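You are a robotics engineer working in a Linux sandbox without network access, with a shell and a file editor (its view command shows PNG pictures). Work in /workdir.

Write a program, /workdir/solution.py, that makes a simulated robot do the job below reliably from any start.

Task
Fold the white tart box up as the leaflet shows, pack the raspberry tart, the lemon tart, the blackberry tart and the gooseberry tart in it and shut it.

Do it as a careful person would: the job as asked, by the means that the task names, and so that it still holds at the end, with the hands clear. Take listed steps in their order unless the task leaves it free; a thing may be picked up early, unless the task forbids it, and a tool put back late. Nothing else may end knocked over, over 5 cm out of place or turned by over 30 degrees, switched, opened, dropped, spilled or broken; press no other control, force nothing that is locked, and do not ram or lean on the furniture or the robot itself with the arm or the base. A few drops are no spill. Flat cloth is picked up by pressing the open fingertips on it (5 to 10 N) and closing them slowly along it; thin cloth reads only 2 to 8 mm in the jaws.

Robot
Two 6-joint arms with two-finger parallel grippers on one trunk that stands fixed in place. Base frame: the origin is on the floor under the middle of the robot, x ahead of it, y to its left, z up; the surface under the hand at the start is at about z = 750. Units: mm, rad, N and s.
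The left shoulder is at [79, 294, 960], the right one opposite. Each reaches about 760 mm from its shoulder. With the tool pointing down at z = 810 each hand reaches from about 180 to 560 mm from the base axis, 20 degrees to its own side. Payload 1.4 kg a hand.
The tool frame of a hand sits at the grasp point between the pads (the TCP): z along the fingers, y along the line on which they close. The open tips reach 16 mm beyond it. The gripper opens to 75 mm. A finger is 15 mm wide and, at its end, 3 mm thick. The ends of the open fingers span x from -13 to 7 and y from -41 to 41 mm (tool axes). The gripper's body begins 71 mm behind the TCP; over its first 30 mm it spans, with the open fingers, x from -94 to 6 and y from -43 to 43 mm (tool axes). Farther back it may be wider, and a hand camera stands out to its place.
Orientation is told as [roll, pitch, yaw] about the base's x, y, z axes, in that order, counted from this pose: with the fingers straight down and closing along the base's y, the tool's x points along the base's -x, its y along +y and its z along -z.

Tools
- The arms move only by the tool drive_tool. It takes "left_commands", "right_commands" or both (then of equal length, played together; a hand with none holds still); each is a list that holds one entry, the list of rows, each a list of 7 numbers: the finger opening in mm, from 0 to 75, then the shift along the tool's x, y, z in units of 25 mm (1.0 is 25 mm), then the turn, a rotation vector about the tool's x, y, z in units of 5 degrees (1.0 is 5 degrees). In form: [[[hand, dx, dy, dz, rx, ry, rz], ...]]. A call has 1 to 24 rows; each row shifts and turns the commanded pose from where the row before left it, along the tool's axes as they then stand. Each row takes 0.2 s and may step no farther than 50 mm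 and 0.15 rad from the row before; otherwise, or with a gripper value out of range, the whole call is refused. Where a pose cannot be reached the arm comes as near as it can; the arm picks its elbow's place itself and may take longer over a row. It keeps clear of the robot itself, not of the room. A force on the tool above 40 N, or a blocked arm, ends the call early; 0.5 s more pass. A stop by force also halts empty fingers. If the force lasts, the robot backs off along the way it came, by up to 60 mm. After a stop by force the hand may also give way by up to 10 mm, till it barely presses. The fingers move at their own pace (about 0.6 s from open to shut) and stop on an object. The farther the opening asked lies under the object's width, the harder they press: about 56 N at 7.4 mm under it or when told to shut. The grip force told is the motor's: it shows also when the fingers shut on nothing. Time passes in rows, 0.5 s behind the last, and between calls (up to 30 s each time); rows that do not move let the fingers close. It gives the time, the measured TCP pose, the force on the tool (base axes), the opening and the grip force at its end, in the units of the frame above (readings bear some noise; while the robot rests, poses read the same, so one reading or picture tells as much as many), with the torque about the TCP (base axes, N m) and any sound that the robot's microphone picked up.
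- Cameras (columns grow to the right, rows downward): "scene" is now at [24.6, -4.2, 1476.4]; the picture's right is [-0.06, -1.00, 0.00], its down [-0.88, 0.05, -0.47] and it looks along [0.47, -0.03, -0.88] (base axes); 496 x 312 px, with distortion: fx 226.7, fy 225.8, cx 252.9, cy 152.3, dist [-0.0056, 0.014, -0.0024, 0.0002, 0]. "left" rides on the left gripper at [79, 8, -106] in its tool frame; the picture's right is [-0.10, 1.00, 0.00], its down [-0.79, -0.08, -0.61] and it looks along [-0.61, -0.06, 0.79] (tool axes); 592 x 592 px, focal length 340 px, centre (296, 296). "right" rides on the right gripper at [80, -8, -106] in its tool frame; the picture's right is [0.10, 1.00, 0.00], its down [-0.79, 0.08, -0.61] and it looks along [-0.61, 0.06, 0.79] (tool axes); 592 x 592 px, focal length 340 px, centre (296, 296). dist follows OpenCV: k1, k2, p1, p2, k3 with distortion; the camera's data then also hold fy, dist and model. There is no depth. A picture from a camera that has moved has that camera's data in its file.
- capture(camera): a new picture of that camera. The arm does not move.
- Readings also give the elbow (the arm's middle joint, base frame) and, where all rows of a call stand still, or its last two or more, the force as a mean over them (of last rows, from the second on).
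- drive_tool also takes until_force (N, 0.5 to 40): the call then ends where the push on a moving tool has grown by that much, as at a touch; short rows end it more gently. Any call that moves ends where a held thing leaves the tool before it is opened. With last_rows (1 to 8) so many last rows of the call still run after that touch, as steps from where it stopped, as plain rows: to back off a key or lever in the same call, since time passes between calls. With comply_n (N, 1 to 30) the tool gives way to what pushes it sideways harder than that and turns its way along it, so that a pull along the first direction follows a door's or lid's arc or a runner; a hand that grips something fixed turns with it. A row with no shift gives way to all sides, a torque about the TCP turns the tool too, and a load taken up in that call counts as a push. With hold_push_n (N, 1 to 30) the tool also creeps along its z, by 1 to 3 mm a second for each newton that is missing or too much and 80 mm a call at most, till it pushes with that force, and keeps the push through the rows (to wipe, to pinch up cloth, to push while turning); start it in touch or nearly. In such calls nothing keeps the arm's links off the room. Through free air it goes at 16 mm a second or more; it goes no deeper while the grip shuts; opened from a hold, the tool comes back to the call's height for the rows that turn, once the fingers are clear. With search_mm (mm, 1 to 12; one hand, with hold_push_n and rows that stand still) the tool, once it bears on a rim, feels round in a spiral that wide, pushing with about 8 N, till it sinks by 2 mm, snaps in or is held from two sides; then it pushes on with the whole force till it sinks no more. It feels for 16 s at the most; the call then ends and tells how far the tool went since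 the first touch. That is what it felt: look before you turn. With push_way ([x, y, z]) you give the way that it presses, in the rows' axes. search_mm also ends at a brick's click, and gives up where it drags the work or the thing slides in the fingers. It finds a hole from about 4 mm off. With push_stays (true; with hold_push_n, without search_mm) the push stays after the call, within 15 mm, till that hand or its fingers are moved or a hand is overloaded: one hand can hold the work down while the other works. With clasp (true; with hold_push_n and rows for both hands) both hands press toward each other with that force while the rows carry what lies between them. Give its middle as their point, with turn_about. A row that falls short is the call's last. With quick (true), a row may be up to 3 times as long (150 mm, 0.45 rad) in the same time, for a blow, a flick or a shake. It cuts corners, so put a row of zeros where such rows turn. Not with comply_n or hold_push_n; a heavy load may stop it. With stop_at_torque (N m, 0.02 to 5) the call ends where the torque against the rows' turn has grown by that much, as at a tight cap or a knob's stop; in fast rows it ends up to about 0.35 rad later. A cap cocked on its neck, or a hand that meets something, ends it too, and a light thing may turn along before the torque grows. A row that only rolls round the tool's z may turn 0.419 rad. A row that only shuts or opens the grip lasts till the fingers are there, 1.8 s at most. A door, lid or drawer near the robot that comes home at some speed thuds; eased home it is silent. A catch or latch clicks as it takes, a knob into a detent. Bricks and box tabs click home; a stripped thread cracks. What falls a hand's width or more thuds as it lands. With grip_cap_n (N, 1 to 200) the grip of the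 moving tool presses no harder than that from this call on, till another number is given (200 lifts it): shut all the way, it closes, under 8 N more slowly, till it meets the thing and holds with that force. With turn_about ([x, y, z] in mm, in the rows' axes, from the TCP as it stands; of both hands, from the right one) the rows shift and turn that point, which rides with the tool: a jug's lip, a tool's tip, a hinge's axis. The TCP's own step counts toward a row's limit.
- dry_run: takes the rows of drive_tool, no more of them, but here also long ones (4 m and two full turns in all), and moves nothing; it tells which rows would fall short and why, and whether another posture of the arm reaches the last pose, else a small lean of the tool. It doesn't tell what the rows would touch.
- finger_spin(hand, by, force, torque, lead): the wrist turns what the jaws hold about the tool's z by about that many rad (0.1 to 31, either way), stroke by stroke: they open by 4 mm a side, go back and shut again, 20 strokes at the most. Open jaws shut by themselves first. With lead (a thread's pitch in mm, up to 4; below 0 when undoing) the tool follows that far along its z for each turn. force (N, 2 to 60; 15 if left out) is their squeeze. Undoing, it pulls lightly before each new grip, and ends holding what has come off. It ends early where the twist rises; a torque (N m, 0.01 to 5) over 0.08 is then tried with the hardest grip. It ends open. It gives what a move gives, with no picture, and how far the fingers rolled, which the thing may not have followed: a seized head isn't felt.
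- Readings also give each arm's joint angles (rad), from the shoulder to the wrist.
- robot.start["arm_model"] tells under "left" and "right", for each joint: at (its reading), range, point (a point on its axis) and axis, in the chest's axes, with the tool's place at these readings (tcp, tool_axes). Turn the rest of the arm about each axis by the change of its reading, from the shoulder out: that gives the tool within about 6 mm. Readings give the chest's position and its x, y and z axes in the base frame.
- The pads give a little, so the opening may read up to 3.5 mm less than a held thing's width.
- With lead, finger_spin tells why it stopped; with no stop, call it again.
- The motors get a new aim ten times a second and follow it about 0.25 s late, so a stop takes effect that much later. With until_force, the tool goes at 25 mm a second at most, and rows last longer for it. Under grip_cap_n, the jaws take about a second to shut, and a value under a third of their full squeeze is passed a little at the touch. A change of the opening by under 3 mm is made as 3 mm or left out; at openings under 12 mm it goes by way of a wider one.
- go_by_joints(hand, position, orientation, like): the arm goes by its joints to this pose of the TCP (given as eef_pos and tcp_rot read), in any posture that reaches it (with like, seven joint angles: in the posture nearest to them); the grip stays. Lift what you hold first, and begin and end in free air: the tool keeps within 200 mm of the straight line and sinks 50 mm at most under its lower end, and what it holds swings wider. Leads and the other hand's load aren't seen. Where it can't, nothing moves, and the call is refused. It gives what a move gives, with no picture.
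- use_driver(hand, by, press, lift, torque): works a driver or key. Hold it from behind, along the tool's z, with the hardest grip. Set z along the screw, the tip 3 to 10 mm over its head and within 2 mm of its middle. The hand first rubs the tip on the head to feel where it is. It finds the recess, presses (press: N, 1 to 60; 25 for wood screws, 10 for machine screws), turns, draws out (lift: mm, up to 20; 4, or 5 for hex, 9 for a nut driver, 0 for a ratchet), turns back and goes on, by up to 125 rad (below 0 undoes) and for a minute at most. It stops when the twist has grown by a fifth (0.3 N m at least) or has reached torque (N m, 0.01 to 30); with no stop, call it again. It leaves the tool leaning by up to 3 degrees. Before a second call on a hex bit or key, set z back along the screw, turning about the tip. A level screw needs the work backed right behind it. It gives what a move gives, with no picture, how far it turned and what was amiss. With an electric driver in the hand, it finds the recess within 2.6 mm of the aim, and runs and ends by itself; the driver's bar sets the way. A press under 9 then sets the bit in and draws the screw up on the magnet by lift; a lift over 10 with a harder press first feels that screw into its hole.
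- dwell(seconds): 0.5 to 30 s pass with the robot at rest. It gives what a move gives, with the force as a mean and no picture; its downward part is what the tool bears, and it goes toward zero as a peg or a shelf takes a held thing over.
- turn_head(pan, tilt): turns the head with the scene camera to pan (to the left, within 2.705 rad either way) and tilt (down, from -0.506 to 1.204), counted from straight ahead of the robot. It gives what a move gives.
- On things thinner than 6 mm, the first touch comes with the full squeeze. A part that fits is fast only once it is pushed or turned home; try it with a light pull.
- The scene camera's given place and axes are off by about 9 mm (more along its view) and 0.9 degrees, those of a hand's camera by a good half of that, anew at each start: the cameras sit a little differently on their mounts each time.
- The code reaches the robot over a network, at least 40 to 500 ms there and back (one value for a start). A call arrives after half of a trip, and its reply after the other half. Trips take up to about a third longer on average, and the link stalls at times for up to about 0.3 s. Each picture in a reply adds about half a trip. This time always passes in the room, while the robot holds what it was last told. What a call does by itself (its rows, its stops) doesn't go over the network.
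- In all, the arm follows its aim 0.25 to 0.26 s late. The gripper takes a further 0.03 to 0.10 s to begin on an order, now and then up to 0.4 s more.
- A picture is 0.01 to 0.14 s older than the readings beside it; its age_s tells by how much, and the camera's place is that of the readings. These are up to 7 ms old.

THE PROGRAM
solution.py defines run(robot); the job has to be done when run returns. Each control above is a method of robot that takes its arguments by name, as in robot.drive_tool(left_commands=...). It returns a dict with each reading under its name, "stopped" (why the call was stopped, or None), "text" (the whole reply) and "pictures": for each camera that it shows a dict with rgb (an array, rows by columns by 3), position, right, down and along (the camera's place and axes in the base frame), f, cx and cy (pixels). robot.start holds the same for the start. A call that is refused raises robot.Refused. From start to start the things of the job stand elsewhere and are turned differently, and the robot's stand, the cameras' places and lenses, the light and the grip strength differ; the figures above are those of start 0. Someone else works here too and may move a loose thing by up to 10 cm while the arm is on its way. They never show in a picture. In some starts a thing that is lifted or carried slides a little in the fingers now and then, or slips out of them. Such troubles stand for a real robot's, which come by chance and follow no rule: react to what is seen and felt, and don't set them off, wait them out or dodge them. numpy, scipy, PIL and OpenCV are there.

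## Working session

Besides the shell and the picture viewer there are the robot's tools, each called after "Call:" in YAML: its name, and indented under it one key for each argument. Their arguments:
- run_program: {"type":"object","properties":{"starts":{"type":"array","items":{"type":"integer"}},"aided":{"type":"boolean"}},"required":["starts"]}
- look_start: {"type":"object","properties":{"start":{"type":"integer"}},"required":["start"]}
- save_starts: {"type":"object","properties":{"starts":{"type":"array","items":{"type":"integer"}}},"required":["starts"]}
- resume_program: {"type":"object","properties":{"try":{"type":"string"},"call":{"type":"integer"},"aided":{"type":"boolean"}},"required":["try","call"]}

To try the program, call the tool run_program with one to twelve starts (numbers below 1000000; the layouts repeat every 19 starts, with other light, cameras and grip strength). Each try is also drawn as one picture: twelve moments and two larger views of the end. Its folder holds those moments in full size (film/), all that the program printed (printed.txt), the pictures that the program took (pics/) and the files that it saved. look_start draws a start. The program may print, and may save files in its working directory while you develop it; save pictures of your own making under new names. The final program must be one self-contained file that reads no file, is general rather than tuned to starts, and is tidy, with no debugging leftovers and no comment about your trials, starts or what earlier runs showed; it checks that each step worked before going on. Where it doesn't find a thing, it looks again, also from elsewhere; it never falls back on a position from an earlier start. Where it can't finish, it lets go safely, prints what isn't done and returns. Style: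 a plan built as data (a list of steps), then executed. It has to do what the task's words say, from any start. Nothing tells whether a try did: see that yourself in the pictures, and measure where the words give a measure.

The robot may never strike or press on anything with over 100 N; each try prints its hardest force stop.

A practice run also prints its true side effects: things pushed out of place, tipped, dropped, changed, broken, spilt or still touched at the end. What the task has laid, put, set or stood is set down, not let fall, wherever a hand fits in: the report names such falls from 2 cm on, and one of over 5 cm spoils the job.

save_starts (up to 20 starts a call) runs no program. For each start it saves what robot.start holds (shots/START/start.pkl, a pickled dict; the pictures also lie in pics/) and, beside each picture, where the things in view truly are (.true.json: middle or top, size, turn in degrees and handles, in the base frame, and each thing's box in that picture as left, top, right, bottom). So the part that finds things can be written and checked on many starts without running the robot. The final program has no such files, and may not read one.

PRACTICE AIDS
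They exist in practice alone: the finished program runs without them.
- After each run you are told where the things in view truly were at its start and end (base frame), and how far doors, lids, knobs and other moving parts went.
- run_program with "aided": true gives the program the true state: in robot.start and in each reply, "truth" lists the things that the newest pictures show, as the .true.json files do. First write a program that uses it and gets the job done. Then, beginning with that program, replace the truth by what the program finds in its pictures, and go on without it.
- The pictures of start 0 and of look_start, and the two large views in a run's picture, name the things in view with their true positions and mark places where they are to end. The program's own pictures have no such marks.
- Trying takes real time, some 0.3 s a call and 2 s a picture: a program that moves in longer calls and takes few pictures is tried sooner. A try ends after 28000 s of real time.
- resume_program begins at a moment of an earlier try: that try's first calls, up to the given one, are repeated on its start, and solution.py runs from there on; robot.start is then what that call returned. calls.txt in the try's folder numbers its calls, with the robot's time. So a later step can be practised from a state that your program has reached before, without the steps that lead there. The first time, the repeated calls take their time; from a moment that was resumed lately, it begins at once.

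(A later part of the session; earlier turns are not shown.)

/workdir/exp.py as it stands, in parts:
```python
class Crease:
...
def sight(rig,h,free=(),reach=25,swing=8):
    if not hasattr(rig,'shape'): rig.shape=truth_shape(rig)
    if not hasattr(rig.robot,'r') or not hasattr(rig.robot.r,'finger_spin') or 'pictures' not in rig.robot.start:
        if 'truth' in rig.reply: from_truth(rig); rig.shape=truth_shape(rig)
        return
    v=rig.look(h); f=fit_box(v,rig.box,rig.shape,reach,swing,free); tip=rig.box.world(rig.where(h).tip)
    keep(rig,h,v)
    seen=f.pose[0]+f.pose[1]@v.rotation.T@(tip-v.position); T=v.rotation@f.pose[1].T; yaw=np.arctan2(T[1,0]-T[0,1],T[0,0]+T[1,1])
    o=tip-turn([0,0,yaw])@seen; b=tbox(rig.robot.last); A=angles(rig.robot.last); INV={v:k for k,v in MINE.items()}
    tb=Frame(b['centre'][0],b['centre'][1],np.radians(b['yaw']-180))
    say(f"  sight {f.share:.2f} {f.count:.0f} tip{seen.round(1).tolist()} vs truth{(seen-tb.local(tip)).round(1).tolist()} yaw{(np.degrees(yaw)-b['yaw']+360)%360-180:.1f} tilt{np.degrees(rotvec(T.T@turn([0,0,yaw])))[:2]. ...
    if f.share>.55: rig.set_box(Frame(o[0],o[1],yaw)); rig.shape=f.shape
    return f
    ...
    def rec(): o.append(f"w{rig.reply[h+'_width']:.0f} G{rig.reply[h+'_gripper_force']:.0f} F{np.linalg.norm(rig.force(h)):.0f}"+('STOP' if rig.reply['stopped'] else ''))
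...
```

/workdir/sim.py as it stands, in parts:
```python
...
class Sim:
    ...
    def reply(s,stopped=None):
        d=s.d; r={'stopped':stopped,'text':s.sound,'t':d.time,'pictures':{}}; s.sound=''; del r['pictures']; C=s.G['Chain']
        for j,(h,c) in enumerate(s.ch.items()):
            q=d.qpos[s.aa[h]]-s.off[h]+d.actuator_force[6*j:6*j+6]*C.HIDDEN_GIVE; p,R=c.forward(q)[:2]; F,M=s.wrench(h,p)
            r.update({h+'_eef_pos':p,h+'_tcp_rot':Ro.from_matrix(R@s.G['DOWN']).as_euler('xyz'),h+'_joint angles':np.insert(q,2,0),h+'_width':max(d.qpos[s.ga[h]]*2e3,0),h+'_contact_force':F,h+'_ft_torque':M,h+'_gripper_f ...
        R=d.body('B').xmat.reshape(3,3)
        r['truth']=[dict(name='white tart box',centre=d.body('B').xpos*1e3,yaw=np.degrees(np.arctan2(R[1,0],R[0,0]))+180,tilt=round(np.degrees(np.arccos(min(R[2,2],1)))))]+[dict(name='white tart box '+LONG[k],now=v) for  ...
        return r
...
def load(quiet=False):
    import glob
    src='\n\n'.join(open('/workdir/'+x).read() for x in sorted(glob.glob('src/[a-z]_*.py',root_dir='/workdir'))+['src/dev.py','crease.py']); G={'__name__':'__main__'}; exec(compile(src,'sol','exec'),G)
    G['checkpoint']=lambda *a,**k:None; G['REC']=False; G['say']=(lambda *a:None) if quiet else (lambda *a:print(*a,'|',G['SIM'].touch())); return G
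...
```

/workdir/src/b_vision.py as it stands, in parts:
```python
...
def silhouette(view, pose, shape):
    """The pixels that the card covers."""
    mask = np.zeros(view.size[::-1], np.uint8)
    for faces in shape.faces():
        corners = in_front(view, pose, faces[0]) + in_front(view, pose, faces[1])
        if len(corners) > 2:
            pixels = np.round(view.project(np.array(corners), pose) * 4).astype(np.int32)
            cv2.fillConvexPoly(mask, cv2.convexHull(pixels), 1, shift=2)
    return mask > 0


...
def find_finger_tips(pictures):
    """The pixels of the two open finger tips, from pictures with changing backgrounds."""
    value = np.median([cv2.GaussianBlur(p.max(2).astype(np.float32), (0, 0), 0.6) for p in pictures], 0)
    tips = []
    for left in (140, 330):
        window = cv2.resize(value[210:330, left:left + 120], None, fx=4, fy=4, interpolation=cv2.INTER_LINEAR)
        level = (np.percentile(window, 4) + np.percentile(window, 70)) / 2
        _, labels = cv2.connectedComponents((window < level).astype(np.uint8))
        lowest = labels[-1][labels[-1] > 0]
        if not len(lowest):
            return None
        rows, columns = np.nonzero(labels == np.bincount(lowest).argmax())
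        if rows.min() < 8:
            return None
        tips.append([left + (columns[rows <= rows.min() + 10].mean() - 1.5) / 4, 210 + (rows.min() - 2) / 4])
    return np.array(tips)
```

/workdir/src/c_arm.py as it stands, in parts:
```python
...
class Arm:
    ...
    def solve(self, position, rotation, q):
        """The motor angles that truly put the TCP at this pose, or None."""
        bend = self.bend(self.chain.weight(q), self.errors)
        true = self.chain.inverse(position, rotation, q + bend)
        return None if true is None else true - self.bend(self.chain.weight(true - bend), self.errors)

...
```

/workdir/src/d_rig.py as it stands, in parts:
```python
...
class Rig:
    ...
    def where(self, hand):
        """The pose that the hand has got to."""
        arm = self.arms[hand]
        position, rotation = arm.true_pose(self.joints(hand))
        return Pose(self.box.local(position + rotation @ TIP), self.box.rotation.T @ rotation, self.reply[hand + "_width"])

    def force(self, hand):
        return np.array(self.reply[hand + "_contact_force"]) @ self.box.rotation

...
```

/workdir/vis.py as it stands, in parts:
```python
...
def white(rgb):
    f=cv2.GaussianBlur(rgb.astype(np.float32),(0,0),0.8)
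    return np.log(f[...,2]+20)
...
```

```bash
mkdir -p /workdir/fin; cd /workdir/fin; cat > 1_chain.py <<'E'
"""Folds the tart box as its leaflet shows, packs the four tarts in it and shuts the lid. Units: mm, N, s."""
from collections import namedtuple
from itertools import permutations, product

import cv2
import numpy as np
from scipy.ndimage import distance_transform_edt, map_coordinates
from scipy.optimize import least_squares
from scipy.spatial.transform import Rotation

HANDS = ("left", "right")
OTHER = {"left": "right", "right": "left"}
TABLE = 750.0
CARD = 3.0
DOWN = np.diag([-1.0, 1.0, -1.0])
TIP = np.array([1.0, 0.0, 16.0])
EX, EY, EZ = np.eye(3)


class Trouble(Exception):
    """Something has not gone as it should."""


# ---------------------------------------------------------------- poses and kinematics


def turn(vector):
    """The rotation matrix of a rotation vector."""
    x, y, z = vector
    angle = np.sqrt(x * x + y * y + z * z)
    if angle < 1e-9:
        return np.eye(3)
    k = np.array([[0, -z, y], [z, 0, -x], [-y, x, 0]]) / angle
    return np.eye(3) + np.sin(angle) * k + (1 - np.cos(angle)) * k @ k


def about(axis, degrees):
    return turn(np.asarray(axis, float) * np.radians(degrees))


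def rotvec(matrix):
    return Rotation.from_matrix(matrix).as_rotvec()


def orthonormal(matrix):
    u, _, vt = np.linalg.svd(matrix)
    return u @ vt


def sin(degrees):
    return np.sin(np.radians(degrees))


def cos(degrees):
    return np.cos(np.radians(degrees))


def attitude(yaw, lean=0.0):
    """A hand that points down. At yaw 0 it closes along Y with its camera at -X; lean lowers the camera's side."""
    return about(EZ, yaw) @ about(EY, -lean) @ DOWN


def hand_balls(width):
    """The hand as balls (x, y, z, radius) in the tool frame."""
    finger = [(1, 1, 12, 4), (-3, 2, 0, 7), (-1, 4, -16, 7), (-16, 4, -14, 8), (-2, 6, -34, 9), (-22, 7, -32, 10),
              (-38, 7, -36, 9), (-3, 10, -54, 10), (-28, 10, -54, 12), (-56, 10, -54, 11), (-84, 10, -60, 11)]
    balls = [(x, side * (y + width / 2), z, radius) for x, y, z, radius in finger for side in (-1, 1)]
    balls += [(x, y, -80, 17) for x in (-10, -44, -78) for y in (-28, 0, 28)]
    balls += [(-44, 0, z, 31) for z in (-112, -140, -168)] + [(15, 0, -122, 9), (45, 0, -120, 9), (79, 0, -112, 21)]
    return np.array(balls, float)


def gap_between(a, b):
    """The least distance between two sets of balls."""
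    apart = np.linalg.norm(a[..., :, None, :3] - b[..., None, :, :3], axis=-1)
    return (apart - a[..., :, None, 3] - b[..., None, :, 3]).min((-1, -2))


class Frame:
    """A place on the table: x, y and the turn in degrees."""

    def __init__(self, x, y, yaw):
        self.values = np.array([x, y, yaw], float)
        self.origin, self.rotation = np.array([x, y, TABLE]), about(EZ, yaw)

    def world(self, points):
        return np.asarray(points, float) @ self.rotation.T + self.origin

    def local(self, points):
        return (np.asarray(points, float) - self.origin) @ self.rotation

    def distance(self, other):
        """About how far a corner of the box goes from one place to the other."""
        change = self.values - other.values
        return np.hypot(*change[:2]) + 2 * abs(change[2])


class Pose:
    """The middle of the finger tips, the hand's rotation, its opening and the force that it pushes with."""

    def __init__(self, tip, rotation, width=0.0, push=(0, 0, 0)):
        self.tip, self.rotation = np.array(tip, float), rotation
        self.width, self.push = float(width), np.array(push, float)

    def but(self, tip=None, width=None, push=None, shift=(0, 0, 0)):
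        return Pose(np.add(self.tip if tip is None else tip, shift), self.rotation,
                    self.width if width is None else width, self.push if push is None else push)

    def back(self, length):
        """The same pose, drawn back along the fingers."""
        return self.but(shift=-length * self.rotation[:, 2])

    def toward(self, other, share):
        rotation = self.rotation @ turn(rotvec(self.rotation.T @ other.rotation) * share)
        return Pose(self.tip + (other.tip - self.tip) * share, rotation,
                    self.width + (other.width - self.width) * share, self.push + (other.push - self.push) * share)

    def seen_from(self, frame, own):
        """This pose of the frame own, told in another frame."""
        change = frame.rotation.T @ own.rotation
        return Pose(frame.local(own.world(self.tip)), change @ self.rotation, self.width, change @ self.push)

    def balls(self):
        balls = hand_balls(self.width + 3)
        balls[:, :3] = (balls[:, :3] - TIP) @ self.rotation.T + self.tip
        return balls


def read_pose(reply, hand):
    rotation = Rotation.from_euler("xyz", reply[hand + "_tcp_rot"]).as_matrix() @ DOWN
    return np.array(reply[hand + "_eef_pos"], float), rotation


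class Chain:
    """The kinematics of one arm as its motors read it."""

    JOINTS = [0, 1, 3, 4, 5, 6]
    # The give of each joint in rad per N m: in its motor, which the readings show, and behind it, which they don't.
    GIVE = np.array([1 / 300] * 3 + [1 / 11] * 3)
    HIDDEN_GIVE = np.array([0.0012, 0.0012, 0.0016, 0.0065, 0.0065, 0.0065])
    # How far friction lets each joint trail its command.
    FRICTION = np.array([0.0005, 0.003, 0.003, 0.008, 0.009, 0.009])

    def __init__(self, start, hand):
        model = start["arm_model"][hand]
        axes, origin = np.array(start["chest axes"]).T, np.array(start["chest position"])
        self.at = np.array(model["at"])[self.JOINTS]
        self.limits = np.array(model["range"])[self.JOINTS]
        self.limits[2, 0] = 0.4
        self.points = np.array(model["point"])[self.JOINTS] @ axes.T + origin
        self.axes = np.array(model["axis"])[self.JOINTS] @ axes.T
        self.axes /= np.linalg.norm(self.axes, axis=1)[:, None]
        self.skews = np.cross(np.eye(3), self.axes[:, None])
        self.tcp = axes @ np.array(model["tcp"]) + origin
        self.tool = orthonormal(axes @ np.array(model["tool_axes"]).T)

    def forward(self, q):
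        """TCP position and rotation, and each joint's point and axis, for one posture or many."""
        angles = (q - self.at)[..., None, None]
        turns = np.eye(3) + np.sin(angles) * self.skews + (1 - np.cos(angles)) * (self.skews @ self.skews)
        rotation, shift = np.eye(3), np.zeros(3)
        points, axes = np.empty(q.shape + (3,)), np.empty(q.shape + (3,))
        for i in range(6):
            points[..., i, :], axes[..., i, :] = rotation @ self.points[i] + shift, rotation @ self.axes[i]
            rotation = rotation @ turns[..., i, :, :]
            shift = points[..., i, :] - rotation @ self.points[i]
        return rotation @ self.tcp + shift, rotation @ self.tool, points, axes

    def inverse(self, position, rotation, q):
        """The joint angles near q for a TCP pose, or None."""
        q = np.array(q, float)
        for _ in range(25):
            p, r, points, axes = self.forward(q)
            miss = np.r_[(position - p) / 200, rotvec(rotation @ r.T)]
            if np.abs(miss).max() < 2e-4:
                return q
            jac = np.r_[np.cross(axes, p - points).T / 200, axes.T]
            step = np.linalg.solve(jac.T @ jac + 1e-4 * np.eye(6), jac.T @ miss)
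            q += step * min(1.0, 0.5 / np.abs(step).max())
            q[2] = max(q[2], 0.3)
        return None

    def postures(self, positions, rotations):
        """The joint angles for many TCP poses at once, in closed form."""
        tcp, tool, points, axes = self.forward(np.zeros(6))
        side = axes[0, 2]
        centre = np.array([points[5, 0], points[0, 1], points[5, 2]])
        upper, fore, last = points[2] - points[1], points[3] - points[2], centre[2] - points[3, 2]
        wrist = positions + rotations @ (tool.T @ (centre - tcp))
        out = wrist - points[0]
        azimuth = np.arctan2(out[..., 1], out[..., 0])
        c, s = np.cos(azimuth)[..., None], np.sin(azimuth)[..., None]
        ahead, up = c * rotations[..., 0, :] + s * rotations[..., 1, :], rotations[..., 2, :]
        sideways = side * (c * rotations[..., 1, :] - s * rotations[..., 0, :])
        pitch = np.arctan2(ahead[..., 2], up[..., 2]) % (2 * np.pi)
        roll = np.arctan2(up[..., 0] * np.sin(pitch) - ahead[..., 0] * np.cos(pitch),
                          ahead[..., 1] * np.cos(pitch) - up[..., 1] * np.sin(pitch))
        roll = (np.pi - side * (np.pi / 2 + roll)) % (2 * np.pi) - np.pi
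        far = np.hypot(out[..., 0], out[..., 1]) - last * np.sin(pitch) - (points[1, 0] - points[0, 0])
        high = wrist[..., 2] - last * np.cos(pitch) - points[1, 2]
        a, b = np.hypot(upper[0], upper[2]), np.hypot(fore[0], fore[2])
        bend = np.arccos(np.clip((far ** 2 + high ** 2 - a * a - b * b) / (2 * a * b), -1, 1))
        shoulder = np.arctan2(far, high) - np.arctan2(b * np.sin(bend), a + b * np.cos(bend))
        elbow = bend - np.arctan2(fore[0], fore[2])
        swing = np.arccos(np.clip(sideways[..., 2], -1, 1))
        return np.stack([azimuth * side, shoulder, elbow, pitch - shoulder - elbow, swing, roll], -1)

    def room(self, q):
        """How far the joints are from their nearest stop, or from the stretched elbow."""
        return np.minimum(q - self.limits[:, 0], self.limits[:, 1] - q).min(-1)

    def effort(self, q, push):
        """The joints' torques with which the finger tips push with this force."""
        position, rotation, points, axes = self.forward(q)
        return np.cross(axes, position + rotation @ TIP - points) @ push / 1000

    def weight(self, q):
        """The torque of the links' weight on each joint."""
        _, rotation, points, axes = self.forward(q)
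        centres = [points[1:3].mean(0), points[2:4].mean(0), points[4], points[5] + rotation[:, 2] * 45]
        torque = np.zeros(6)
        for centre, mass, last in zip(centres, (1.5, 1.0, 0.8, 0.75), (2, 3, 4, 6)):
            arm = centre - points[:last]
            torque[:last] += mass * 9.81e-3 * (arm[:, 0] * axes[:last, 1] - arm[:, 1] * axes[:last, 0])
        return torque
E
cat > 2_card.py <<'E'
# ---------------------------------------------------------------- the card
# The box frame has its origin on the table under the middle of the base, Y toward the double front wall and
# Z up; the far side is at +X. All measures are those of the flat blank.


def oblong(x0, x1, y0, y1):
    return [(x0, y0), (x1, y0), (x1, y1), (x0, y1)]


def edge_samples(polygon, step=4.0):
    """Points along a convex polygon in the middle of the card, and their normals out of it."""
    corners = np.c_[polygon, np.full(len(polygon), CARD / 2)]
    samples = []
    for a, b in zip(corners, np.roll(corners, -1, 0)):
        length = np.linalg.norm(b - a)
        if length >= 8:
            normal = np.cross(b - a, EZ) / length
            normal *= np.sign(normal @ (a - corners.mean(0)))
            shares = np.linspace(2, length - 2, max(2, int(length / step))) / length
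            samples += [(a + (b - a) * share, normal) for share in shares]
    return np.array(samples)


def half_planes(polygon):
    """The edges of a convex polygon as eight rows (normal, distance), some of them twice."""
    corners = np.array(polygon, float)
    normals = (np.roll(corners, -1, 0) - corners) @ [[0, -1], [1, 0]]
    normals /= np.linalg.norm(normals, axis=1)[:, None] * np.sign(normals[0] @ (corners[0] - corners.mean(0)))
    return np.resize(np.c_[normals, (normals * corners).sum(1)], (8, 3))


class Panel:
    """A stiff part of the card: the panel that it hangs on, the middle of its crease and the way out from it."""

    def __init__(self, parent, hinge, out, *pieces):
        self.parent, self.hinge, self.out = parent, np.r_[hinge, CARD / 2], np.r_[out, 0.0]
        self.axis, self.pieces = np.cross(self.out, EZ), [np.array(piece, float) for piece in pieces]
        self.length = max(((piece - hinge) @ out).max() for piece in self.pieces)
        self.samples = np.concatenate([edge_samples(piece) for piece in pieces])


def make_panels():
    front_ear = np.array([(89.5, 88), (134, 88), (134, 127), (124, 147.2), (89.5, 147.2)])
    back_ear = np.array([(89.5, -88), (134, -88), (134, -124), (124, -144.6), (89.5, -144.6)])
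    wing = np.array([(81.5, -147), (90, -148.7), (97, -153), (110, -168), (123, -192), (123, -291), (81.5, -308.5)])
    inner_wall = [(-84, 147.3), (84, 147.3), (81.3, 193.6), (-81.3, 193.6)]
    tabs = oblong(-62, -32.5, 193.6, 196.4), oblong(32.5, 62, 193.6, 196.4)
    panels = {
        "base": Panel(None, (0, 0), (0, 0), oblong(-86.5, 86.5, -91.7, 91.6)),
        "front wall": Panel("base", (0, 91.6), (0, 1), oblong(-86.5, 86.5, 91.6, 140.5)),
        "wall top": Panel("front wall", (0, 140.5), (0, 1), oblong(-84, 84, 140.5, 147.3)),
        "inner wall": Panel("wall top", (0, 147.3), (0, 1), inner_wall, *tabs),
        "back wall": Panel("base", (0, -91.7), (0, -1), oblong(-86.5, 86.5, -140.8, -91.7)),
        "lid": Panel("back wall", (0, -140.8), (0, -1), oblong(-81.5, 81.5, -314, -140.8)),
        "flap": Panel("lid", (0, -314), (0, -1), [(-76, -314), (76, -314), (66, -355), (-66, -355)]),
    }
    for name, x in (("far", 1), ("near", -1)):
        side = f"{name} side"
        panels[side] = Panel("base", (86.5 * x, 0), (x, 0), oblong(86.5 * x, 135.6 * x, -88, 88))
        panels[f"{name} front ear"] = Panel(side, (110 * x, 88), (0, 1), front_ear * [x, 1])
        panels[f"{name} back ear"] = Panel(side, (110 * x, -88), (0, -1), back_ear * [x, 1])
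        panels[f"{name} wing"] = Panel("lid", (81.5 * x, -240), (x, 0), wing * [x, 1])
    return panels


PANELS = make_panels()
SIDES = ("far side", "near side")
PIECES = [name for name, panel in PANELS.items() for _ in panel.pieces]
PIECE_EDGES = np.array([half_planes(piece) for panel in PANELS.values() for piece in panel.pieces])
OWNERS = np.array([name for name, panel in PANELS.items() for _ in panel.samples])


def family(name):
    """A panel and all that hang on it."""
    return [name] + [kin for child, panel in PANELS.items() if panel.parent == name for kin in family(child)]


def rest_after(angle):
    """The angle that a crease springs back to when it has been held at this one."""
    return max(0.0, 0.64 * (angle - 12))


class Shape:
    """The card with its creases at given angles in degrees."""

    def __init__(self, angles):
        self.angles = {name: float(angles.get(name, 0.0)) for name in PANELS}
        self.places = {"base": (np.eye(3), np.zeros(3))}
        for name, panel in PANELS.items():
            if panel.parent:
                rotation, shift = self.places[panel.parent]
                fold = about(panel.axis, self.angles[name])
                self.places[name] = rotation @ fold, rotation @ (panel.hinge - fold @ panel.hinge) + shift

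    def __getitem__(self, name):
        return self.angles[name]

    def but(self, changes):
        return Shape({**self.angles, **changes})

    def point(self, name, flat):
        """Where a point of the flat blank has got to."""
        rotation, shift = self.places[name]
        return np.asarray(flat, float) @ rotation.T + shift

    def solids(self):
        """The corners of each piece's two faces."""
        for name, panel in PANELS.items():
            for piece in panel.pieces:
                yield [self.point(name, np.c_[piece, np.full(len(piece), z)]) for z in (0.0, CARD)]

    def edges(self):
        """For all edge samples: the point, the way out of the panel and the panel's normal."""
        parts = [(self.point(name, panel.samples[:, 0]), panel.samples[:, 1] @ self.places[name][0].T,
                  np.tile(self.places[name][0][:, 2], (len(panel.samples), 1))) for name, panel in PANELS.items()]
        return [np.concatenate(part) for part in zip(*parts)]

    def motion(self, crease, points, owners):
        """How points of the card move for a degree more at a crease."""
        panel = PANELS[crease]
        way = np.cross(self.places[crease][0] @ panel.axis, points - self.point(crease, panel.hinge))
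        return np.radians(way) * np.isin(owners, family(crease))[:, None]

    def gap(self, balls, skip=()):
        """The least distance of balls from the table and from the panels that are not skipped."""
        kept = [i for i, name in enumerate(PIECES) if name not in skip]
        rotations, shifts = map(np.array, zip(*(self.places[PIECES[i]] for i in kept)))
        local = (balls[..., None, :, :3] - shifts[:, None]) @ rotations
        edges = PIECE_EDGES[kept]
        beside = (local[..., :2] @ edges[..., :2].transpose(0, 2, 1) - edges[:, None, :, 2]).max(-1)
        apart = np.hypot(np.maximum(beside, 0), np.maximum(np.abs(local[..., 2] - CARD / 2) - CARD / 2, 0))
        return (np.minimum(apart.min(-2), balls[..., 2]) - balls[..., 3]).min(-1)
E
cat > 3_vision.py <<'E'
# ---------------------------------------------------------------- seeing


class View:
    """A picture without distortion, its camera's pose and how unsure that is (rad, mm)."""

    def __init__(self, picture):
        self.focal = float(picture["f"])
        self.centre = np.array([picture["cx"], picture["cy"]], float)
        self.rgb = np.ascontiguousarray(picture["rgb"])
        if "dist" in picture:
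            lens = np.array([[self.focal, 0, self.centre[0]], [0, picture["fy"], self.centre[1]], [0, 0, 1]])
            plain = np.array([[self.focal, 0, self.centre[0]], [0, self.focal, self.centre[1]], [0, 0, 1]])
            self.rgb = cv2.undistort(self.rgb, lens, np.array(picture["dist"], float), None, plain)
        axes = np.array([picture["right"], picture["down"], picture["along"]]).T
        self.pose, self.spread = (np.array(picture["position"], float), orthonormal(axes)), np.repeat([0.02, 5.0], 3)
        self.size = np.array(self.rgb.shape[1::-1])
        light = np.log(cv2.GaussianBlur(self.rgb.astype(np.float32), (0, 0), 0.7) + 10)
        # Green and blue against red: these tell the card from the wood also in shadows.
        self.tint = light[..., 1:] - light[..., :1]
        self.hidden, self.backed = np.zeros(self.rgb.shape[:2], bool), np.ones(self.rgb.shape[:2], bool)
        self.tone, self.wood, self.white = None, None, None

    def project(self, points, pose=None):
        position, rotation = pose or self.pose
        local = (points - position) @ rotation
        return local[..., :2] / np.maximum(local[..., 2:], 1e-3) * self.focal + self.centre

    def at(self, image, pixels):
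        """An image's values at these pixels, or at the nearest ones in it."""
        columns, rows = np.moveaxis(np.clip(pixels + 0.5, 0, self.size - 1).astype(int), -1, 0)
        return image[rows, columns]

    def shows(self, points, pose=None, border=4):
        """Whether points lie in the picture and not behind the robot."""
        pixels = self.project(points, pose)
        return ((pixels > border) & (pixels < self.size - 1 - border)).all(-1) & ~self.at(self.hidden, pixels)

    def hide(self, balls):
        """Marks what these balls cover."""
        mask, depths = self.hidden.astype(np.uint8), (balls[:, :3] - self.pose[0]) @ self.pose[1][:, 2]
        for pixel, depth, radius in zip(self.project(balls[:, :3]), depths, balls[:, 3]):
            if depth > radius + 5:
                stretch = np.hypot(1, np.linalg.norm(pixel - self.centre) / self.focal)
                if stretch < 3:
                    size = int(self.focal * radius * stretch / np.sqrt(depth ** 2 - radius ** 2)) + 1
                    cv2.circle(mask, (int(pixel[0]), int(pixel[1])), size, 1, -1)
        self.hidden = mask > 0

    def grade(self, is_wood):
        """Finds the pixels with bare table behind them, and sets the tone: 0 for wood, 1 for lit card."""
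        pixels = np.stack(np.meshgrid(*(np.arange(1.5, count, 4) for count in self.size)), -1)
        rays = np.dstack([(pixels - self.centre) / self.focal, np.ones(pixels.shape[:2])]) @ self.pose[1].T
        ground = self.pose[0] + rays * (TABLE - self.pose[0][2]) / np.minimum(rays[..., 2:], -1e-3)
        self.backed = cv2.resize(is_wood(ground).astype(np.uint8), tuple(self.size), interpolation=cv2.INTER_NEAREST) > 0
        tints = self.tint[self.backed & ~self.hidden]
        self.tone = np.zeros(self.hidden.shape, np.float32)
        if len(tints) > 500:
            level = np.percentile(tints[:, 1], [8, 97]).mean()
            self.wood, self.white = np.median(tints[tints[:, 1] <= level], 0), np.median(tints[tints[:, 1] >= level], 0)
            self.tone = (self.tint[..., 1] - self.wood[1]) / max(self.white[1] - self.wood[1], 0.15)

    def silhouette(self, box, shape, pose=None):
        """The pixels that the card covers."""
        position, rotation = pose or self.pose
        mask = np.zeros(self.hidden.shape, np.uint8)
        for faces in shape.solids():
            corners = [corner for face in faces for corner in in_front(box.world(face), position, rotation[:, 2])]
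            if len(corners) > 2:
                pixels = np.round(self.project(np.array(corners), pose) * 4).astype(np.int32)
                cv2.fillConvexPoly(mask, cv2.convexHull(pixels), 1, shift=2)
        return mask > 0


def in_front(polygon, position, along):
    """The part of a polygon that lies before a camera."""
    depth = (polygon - position) @ along - 15
    kept = []
    for i in range(len(polygon)):
        if depth[i - 1] * depth[i] < 0:
            kept.append(polygon[i] + (polygon[i - 1] - polygon[i]) * depth[i] / (depth[i] - depth[i - 1]))
        if depth[i] >= 0:
            kept.append(polygon[i])
    return kept


class Outline:
    """Those edge samples of the card that a camera sees against the background."""

    def __init__(self, view, pose, box, shape, skip=()):
        points, out, normals = shape.edges()

        def pixels_of(shift):
            return view.project(box.world(points + shift), pose)

        pixels = pixels_of(0)
        tangent = pixels_of(np.cross(out, normals)) - pixels
        length = np.linalg.norm(tangent, axis=1) + 1e-9
        across = np.c_[-tangent[:, 1], tangent[:, 0]] / length[:, None]
        across *= np.sign(((pixels_of(out) - pixels) * across).sum(1))[:, None]
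        points = points + normals * np.sign(((pixels_of(normals) - pixels) * across).sum(1))[:, None] * CARD / 2
        pixels, covered = pixels_of(0), view.silhouette(box, shape, pose)
        depth = (box.world(points) - pose[0]) @ pose[1][:, 2]
        seen = view.shows(box.world(points), pose, 8) & (depth > 30) & ~np.isin(OWNERS, list(skip))
        seen &= ~view.at(covered, pixels + 2 * across) & ~view.at(covered, pixels + 4 * across)
        self.points, self.pixels, self.across, self.owners = points[seen], pixels[seen], across[seen], OWNERS[seen]
        self.scale, self.weight = view.focal / depth[seen], np.minimum(length[seen], 1.0)
        self.backed = view.at(view.backed, self.pixels + 3 * self.across)

    def nearest_steps(self, view, reach):
        """The strongest step from card to wood within reach (pixels) of each sample, and a weight for it."""
        offsets = np.arange(-reach - 1.5, reach + 1.51, 0.25)
        line = self.pixels[:, None] + self.across[:, None] * offsets[None, :, None]
        profile = np.maximum(map_coordinates(view.tone, [line[..., 1], line[..., 0]], order=1, mode="nearest"), -0.15)
        steps = profile[:, :-12] - profile[:, 12:]
        best, height = steps.argmax(1), steps.max(1)
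        inner = profile[np.arange(len(best)), best]
        weight = np.clip(height / 0.45, 0, 1) * (height > 0.12) * (inner > 0.25) * (best > 0) * (best < steps.shape[1] - 1)
        return self.pixels + self.across * offsets[6:-6][best][:, None], weight * np.where(self.backed, 1.0, 0.3)


class Fit:
    """The card's place and folds and the cameras' poses, fitted to the card's edges in some pictures.

    slack tells how unsure the place is (mm, mm, degrees), loose how unsure the named creases are (degrees).
    """

    def __init__(self, views, box, shape, slack, loose, skip=()):
        self.views, self.poses, self.box, self.shape = views, [view.pose for view in views], box, shape
        self.loose, self.skip, self.first = list(loose), skip, np.r_[box.values, [shape[name] for name in loose]]
        self.prior = np.concatenate([slack, list(loose.values())] + [view.spread for view in views]) ** -2.0
        self.shares, self.lengths = np.zeros(len(views)), np.zeros(len(views))
        self.covariance = np.diag(1 / self.prior)

    def departure(self, change):
        """How far all unknowns have come from their first guesses."""
        own = np.r_[self.box.values, np.array([self.shape[name] for name in self.loose]) + change] - self.first
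        return np.concatenate([own] + [np.r_[rotvec(rotation @ view.pose[1].T), position - view.pose[0]]
                                       for view, (position, rotation) in zip(self.views, self.poses)])

    def misses(self, i, outline, found, motions, change):
        """How far a picture's samples lie from the steps found for them, and how the unknowns move them."""
        view, (position, rotation), count = self.views[i], self.poses[i], len(self.first)
        points = self.box.world(outline.points + motions @ change)
        local, across = (points - position) @ rotation, outline.across
        pull = np.c_[across, -(across * local[:, :2]).sum(1) / local[:, 2]] * view.focal / local[:, 2:] @ rotation.T
        jac = np.zeros((len(points), len(self.prior)))
        jac[:, :2], jac[:, 2] = pull[:, :2], np.radians(np.cross(points - self.box.origin, pull)[:, 2])
        jac[:, 3:count] = np.einsum("ni,nik->nk", pull @ self.box.rotation, motions)
        jac[:, count + 6 * i:count + 6 * i + 6] = np.c_[np.cross(pull, points - position), -pull]
        return ((view.project(points, self.poses[i]) - found) * across).sum(1), jac

    def refine(self, *reaches):
        """Draws the outlines onto the edges within ever smaller reaches (mm)."""
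        for reach in reaches:
            matches, change = [], np.zeros(len(self.loose))
            for i, view in enumerate(self.views):
                outline = Outline(view, self.poses[i], self.box, self.shape, self.skip)
                self.shares[i] = self.lengths[i] = 0
                if len(outline.points) >= 10:
                    pixels = max(2.5, round(reach * np.median(outline.scale)))
                    motions = np.zeros(outline.points.shape + (len(self.loose),))
                    for k, name in enumerate(self.loose):
                        motions[..., k] = self.shape.motion(name, outline.points, outline.owners)
                    matches.append((i, outline, *outline.nearest_steps(view, pixels), pixels, motions))
            for _ in range(3):
                information, slope = np.diag(self.prior), self.prior * self.departure(change)
                for i, outline, found, weight, pixels, motions in matches:
                    miss, jac = self.misses(i, outline, found, motions, change)
                    trust = weight * outline.weight / (1 + (miss / max(pixels / 4, 0.8, outline.scale.mean() * 0.7)) ** 2) / 4
                    information, slope = information + jac.T @ (jac * trust[:, None]), slope + jac.T @ (trust * miss)
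                    hits = (np.abs(miss) < 1.0 + outline.scale) & (weight > 0)
                    self.lengths[i] = 4.0 * hits.sum()
                    self.shares[i] = hits.sum() / max((hits | outline.backed).sum(), 20)
                self.covariance = np.linalg.inv(information)
                step = -self.covariance @ slope
                self.box, change = Frame(*(self.box.values + step[:3])), change + step[3:len(self.first)]
                self.poses = [(position + part[3:], turn(part[:3]) @ rotation)
                              for (position, rotation), part in zip(self.poses, step[len(self.first):].reshape(-1, 6))]
            self.shape = self.shape.but({name: self.shape[name] + more for name, more in zip(self.loose, change)})
        return self

    def scan(self, name, angles):
        """Sets a crease to that one of these angles at which the card covers most card and least wood."""
        total = np.zeros(len(angles))
        for view, pose in zip(self.views, self.poses):
            votes = np.clip((view.tone - 0.35) * 5, -1, 1) * ~view.hidden
            votes = np.where(view.backed, votes, np.minimum(votes, 0))
            area = (np.linalg.norm(self.box.world(self.shape.point(name, PANELS[name].hinge)) - pose[0]) / view.focal) ** 2
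            for k, angle in enumerate(angles):
                total[k] += area * votes[view.silhouette(self.box, self.shape.but({name: angle}), pose)].sum()
        best = angles[(total - 4 * np.abs(angles - self.shape[name])).argmax()]
        self.shape, self.first[3 + self.loose.index(name)] = self.shape.but({name: best}), best


def spread_of(reach, step):
    return np.arange(-round(reach / step), round(reach / step) + 1) * step


def align(view, box, shape, reach, swing, skip=()):
    """Fits the card in one picture when it may have slid by reach (mm) and turned by swing (degrees)."""
    slack, outline = [reach, reach, swing], Outline(view, view.pose, box, shape, skip)
    if len(outline.points) < 10:
        return Fit([view], box, shape, slack, {}, skip)
    scale = np.percentile(outline.scale, 75)
    step = max(min(reach / 8, 14), 2 / scale)
    some = slice(None, None, len(outline.points) // 100 + 1)
    outward = np.c_[outline.across, np.zeros(len(outline.across))] @ view.pose[1].T @ box.rotation
    outward *= (0.8 * step * scale / outline.scale)[:, None]
    pairs = np.array([outline.points - outward, outline.points + outward])[:, some]
    pivot = np.average(outline.points, 0, outline.scale ** 2) * [1, 1, 0]
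    smooth = cv2.GaussianBlur(np.clip(view.tone, 0.2, 0.7), (0, 0), 0.4 * step * scale)
    smooth[view.hidden] = smooth[[0, -1]] = smooth[:, [0, -1]] = np.nan
    shifts = np.array([(x, y, 0) for x, y in product(spread_of(reach, step), repeat=2)])
    places, scores = [], []
    for yaw in box.values[2] + spread_of(swing, step / 2.8):
        origins = box.world(pivot) + shifts - about(EZ, yaw) @ pivot
        inner, outer = view.at(smooth, view.project((pairs @ about(EZ, yaw).T)[:, None] + origins[:, None]))
        scores.append(np.nan_to_num(inner - outer) @ outline.weight[some])
        places.append(np.c_[origins[:, :2], np.full(len(origins), yaw)])
    places, scores, fits = np.concatenate(places), np.concatenate(scores), []
    while len(fits) < 4 and not (fits and fits[-1].shares[0] > 0.8):
        best = places[scores.argmax()]
        scores[np.linalg.norm((places - best) * [1, 1, 2.8], axis=1) < 2.5 * step] = -np.inf
        fits.append(Fit([view], box, shape, slack, {}, skip))
        fits[-1].box = Frame(*best)
        fits[-1].refine(2 * step, 1.2 * step, 0.7 * step, 2, 2)
    return max(fits, key=lambda fit: fit.shares[0] * np.sqrt(fit.lengths[0]))


def locate(views, box, shape, reach, swing, unsure):
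    """Fits the card in several pictures; unsure gives the range of angles for creases that may be anywhere."""
    skip = {kin for name in unsure for kin in family(name)}
    views = sorted(views, key=lambda view: -Outline(view, view.pose, box, shape, skip).backed.sum())
    aligned = []
    for view in views:
        guess = (aligned[0].box, shape, 18, 4) if aligned else (box, shape, reach, swing)
        fit = align(view, *guess, skip)
        if fit.shares[0] > 0.5 and fit.lengths[0] > (60 if aligned else 150):
            aligned.append(fit)
    if not aligned:
        raise Trouble("the box is not where it should be")
    loose = {name: 2.0 for name in PANELS if shape[name] != 0} | dict.fromkeys(unsure, 8.0)
    fit = Fit([one.views[0] for one in aligned], box, shape, [reach, reach, swing], loose)
    fit.box = aligned[0].box
    fit.poses = [(fit.box.world(one.box.local(one.poses[0][0])), fit.box.rotation @ one.box.rotation.T @ one.poses[0][1])
                 for one in aligned]
    for name, (low, high) in unsure.items():
        fit.scan(name, np.arange(low, high + 1, 4.0))
    return fit.refine(7, 5, 3, 2, 2)


def find_finger_tips(pictures):
    """The pixels of the two open finger tips, from pictures with changing backgrounds."""
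    value = np.median([cv2.GaussianBlur(rgb.max(2).astype(np.float32), (0, 0), 0.6) for rgb in pictures], 0)
    tips = []
    for left in (140, 330):
        window = cv2.resize(value[210:330, left:left + 120], None, fx=4, fy=4, interpolation=cv2.INTER_LINEAR)
        level = (np.percentile(window, 4) + np.percentile(window, 70)) / 2
        _, labels = cv2.connectedComponents((window < level).astype(np.uint8))
        lowest = labels[-1][labels[-1] > 0]
        if not len(lowest):
            return None
        rows, columns = np.nonzero(labels == np.bincount(lowest).argmax())
        if rows.min() < 8:
            return None
        tips.append([left + (columns[rows <= rows.min() + 10].mean() - 1.5) / 4, 210 + (rows.min() - 2) / 4])
    return np.array(tips)
E
cd ..
python3 - <<'E'
import pickle,numpy as np
ws=[]
for r in ('080','081','051','052'):
    f=open(f'runs/{r}_start14/rec.pkl','rb')
    try:
        while 1:
            d=pickle.load(f)['r']
            for h in ('left','right'):
                if d[h+'_gripper_force']>30: ws.append((round(d[h+'_width'],1),round(d[h+'_gripper_force'])))
    except EOFError: pass
print(sorted(set(ws)))
st=pickle.load(open('shots/1/start.pkl','rb')); print({k:v for k,v in st['pictures']['scene'].items() if k!='rgb'}); print(st['pictures']['left'].keys())
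E
```

```text
[(0.0, 37), (0.0, 38), (0.0, 40), (0.0, 41), (1.9, 52), (1.9, 53), (1.9, 54), (2.3, 52), (2.3, 53), (2.3, 54), (3.4, 53), (3.8, 53)]
{'position': array([  20.1,  -33.9, 1479.7]), 'right': array([-0.4567, -0.8896,  0.    ]), 'down': array([-0.763 ,  0.3917, -0.5142]), 'along': array([ 0.4574, -0.2348, -0.8577]), 'f': 215.2, 'cx': 252.9, 'cy': 152.3, 'fy': 214.3, 'dist': array([-0.0056,  0.014 , -0.0024,  0.0002,  0.    ]), 'model': 'radial', 'age_s': 0.047}
dict_keys(['position', 'right', 'down', 'along', 'f', 'cx', 'cy', 'age_s', 'rgb'])
```

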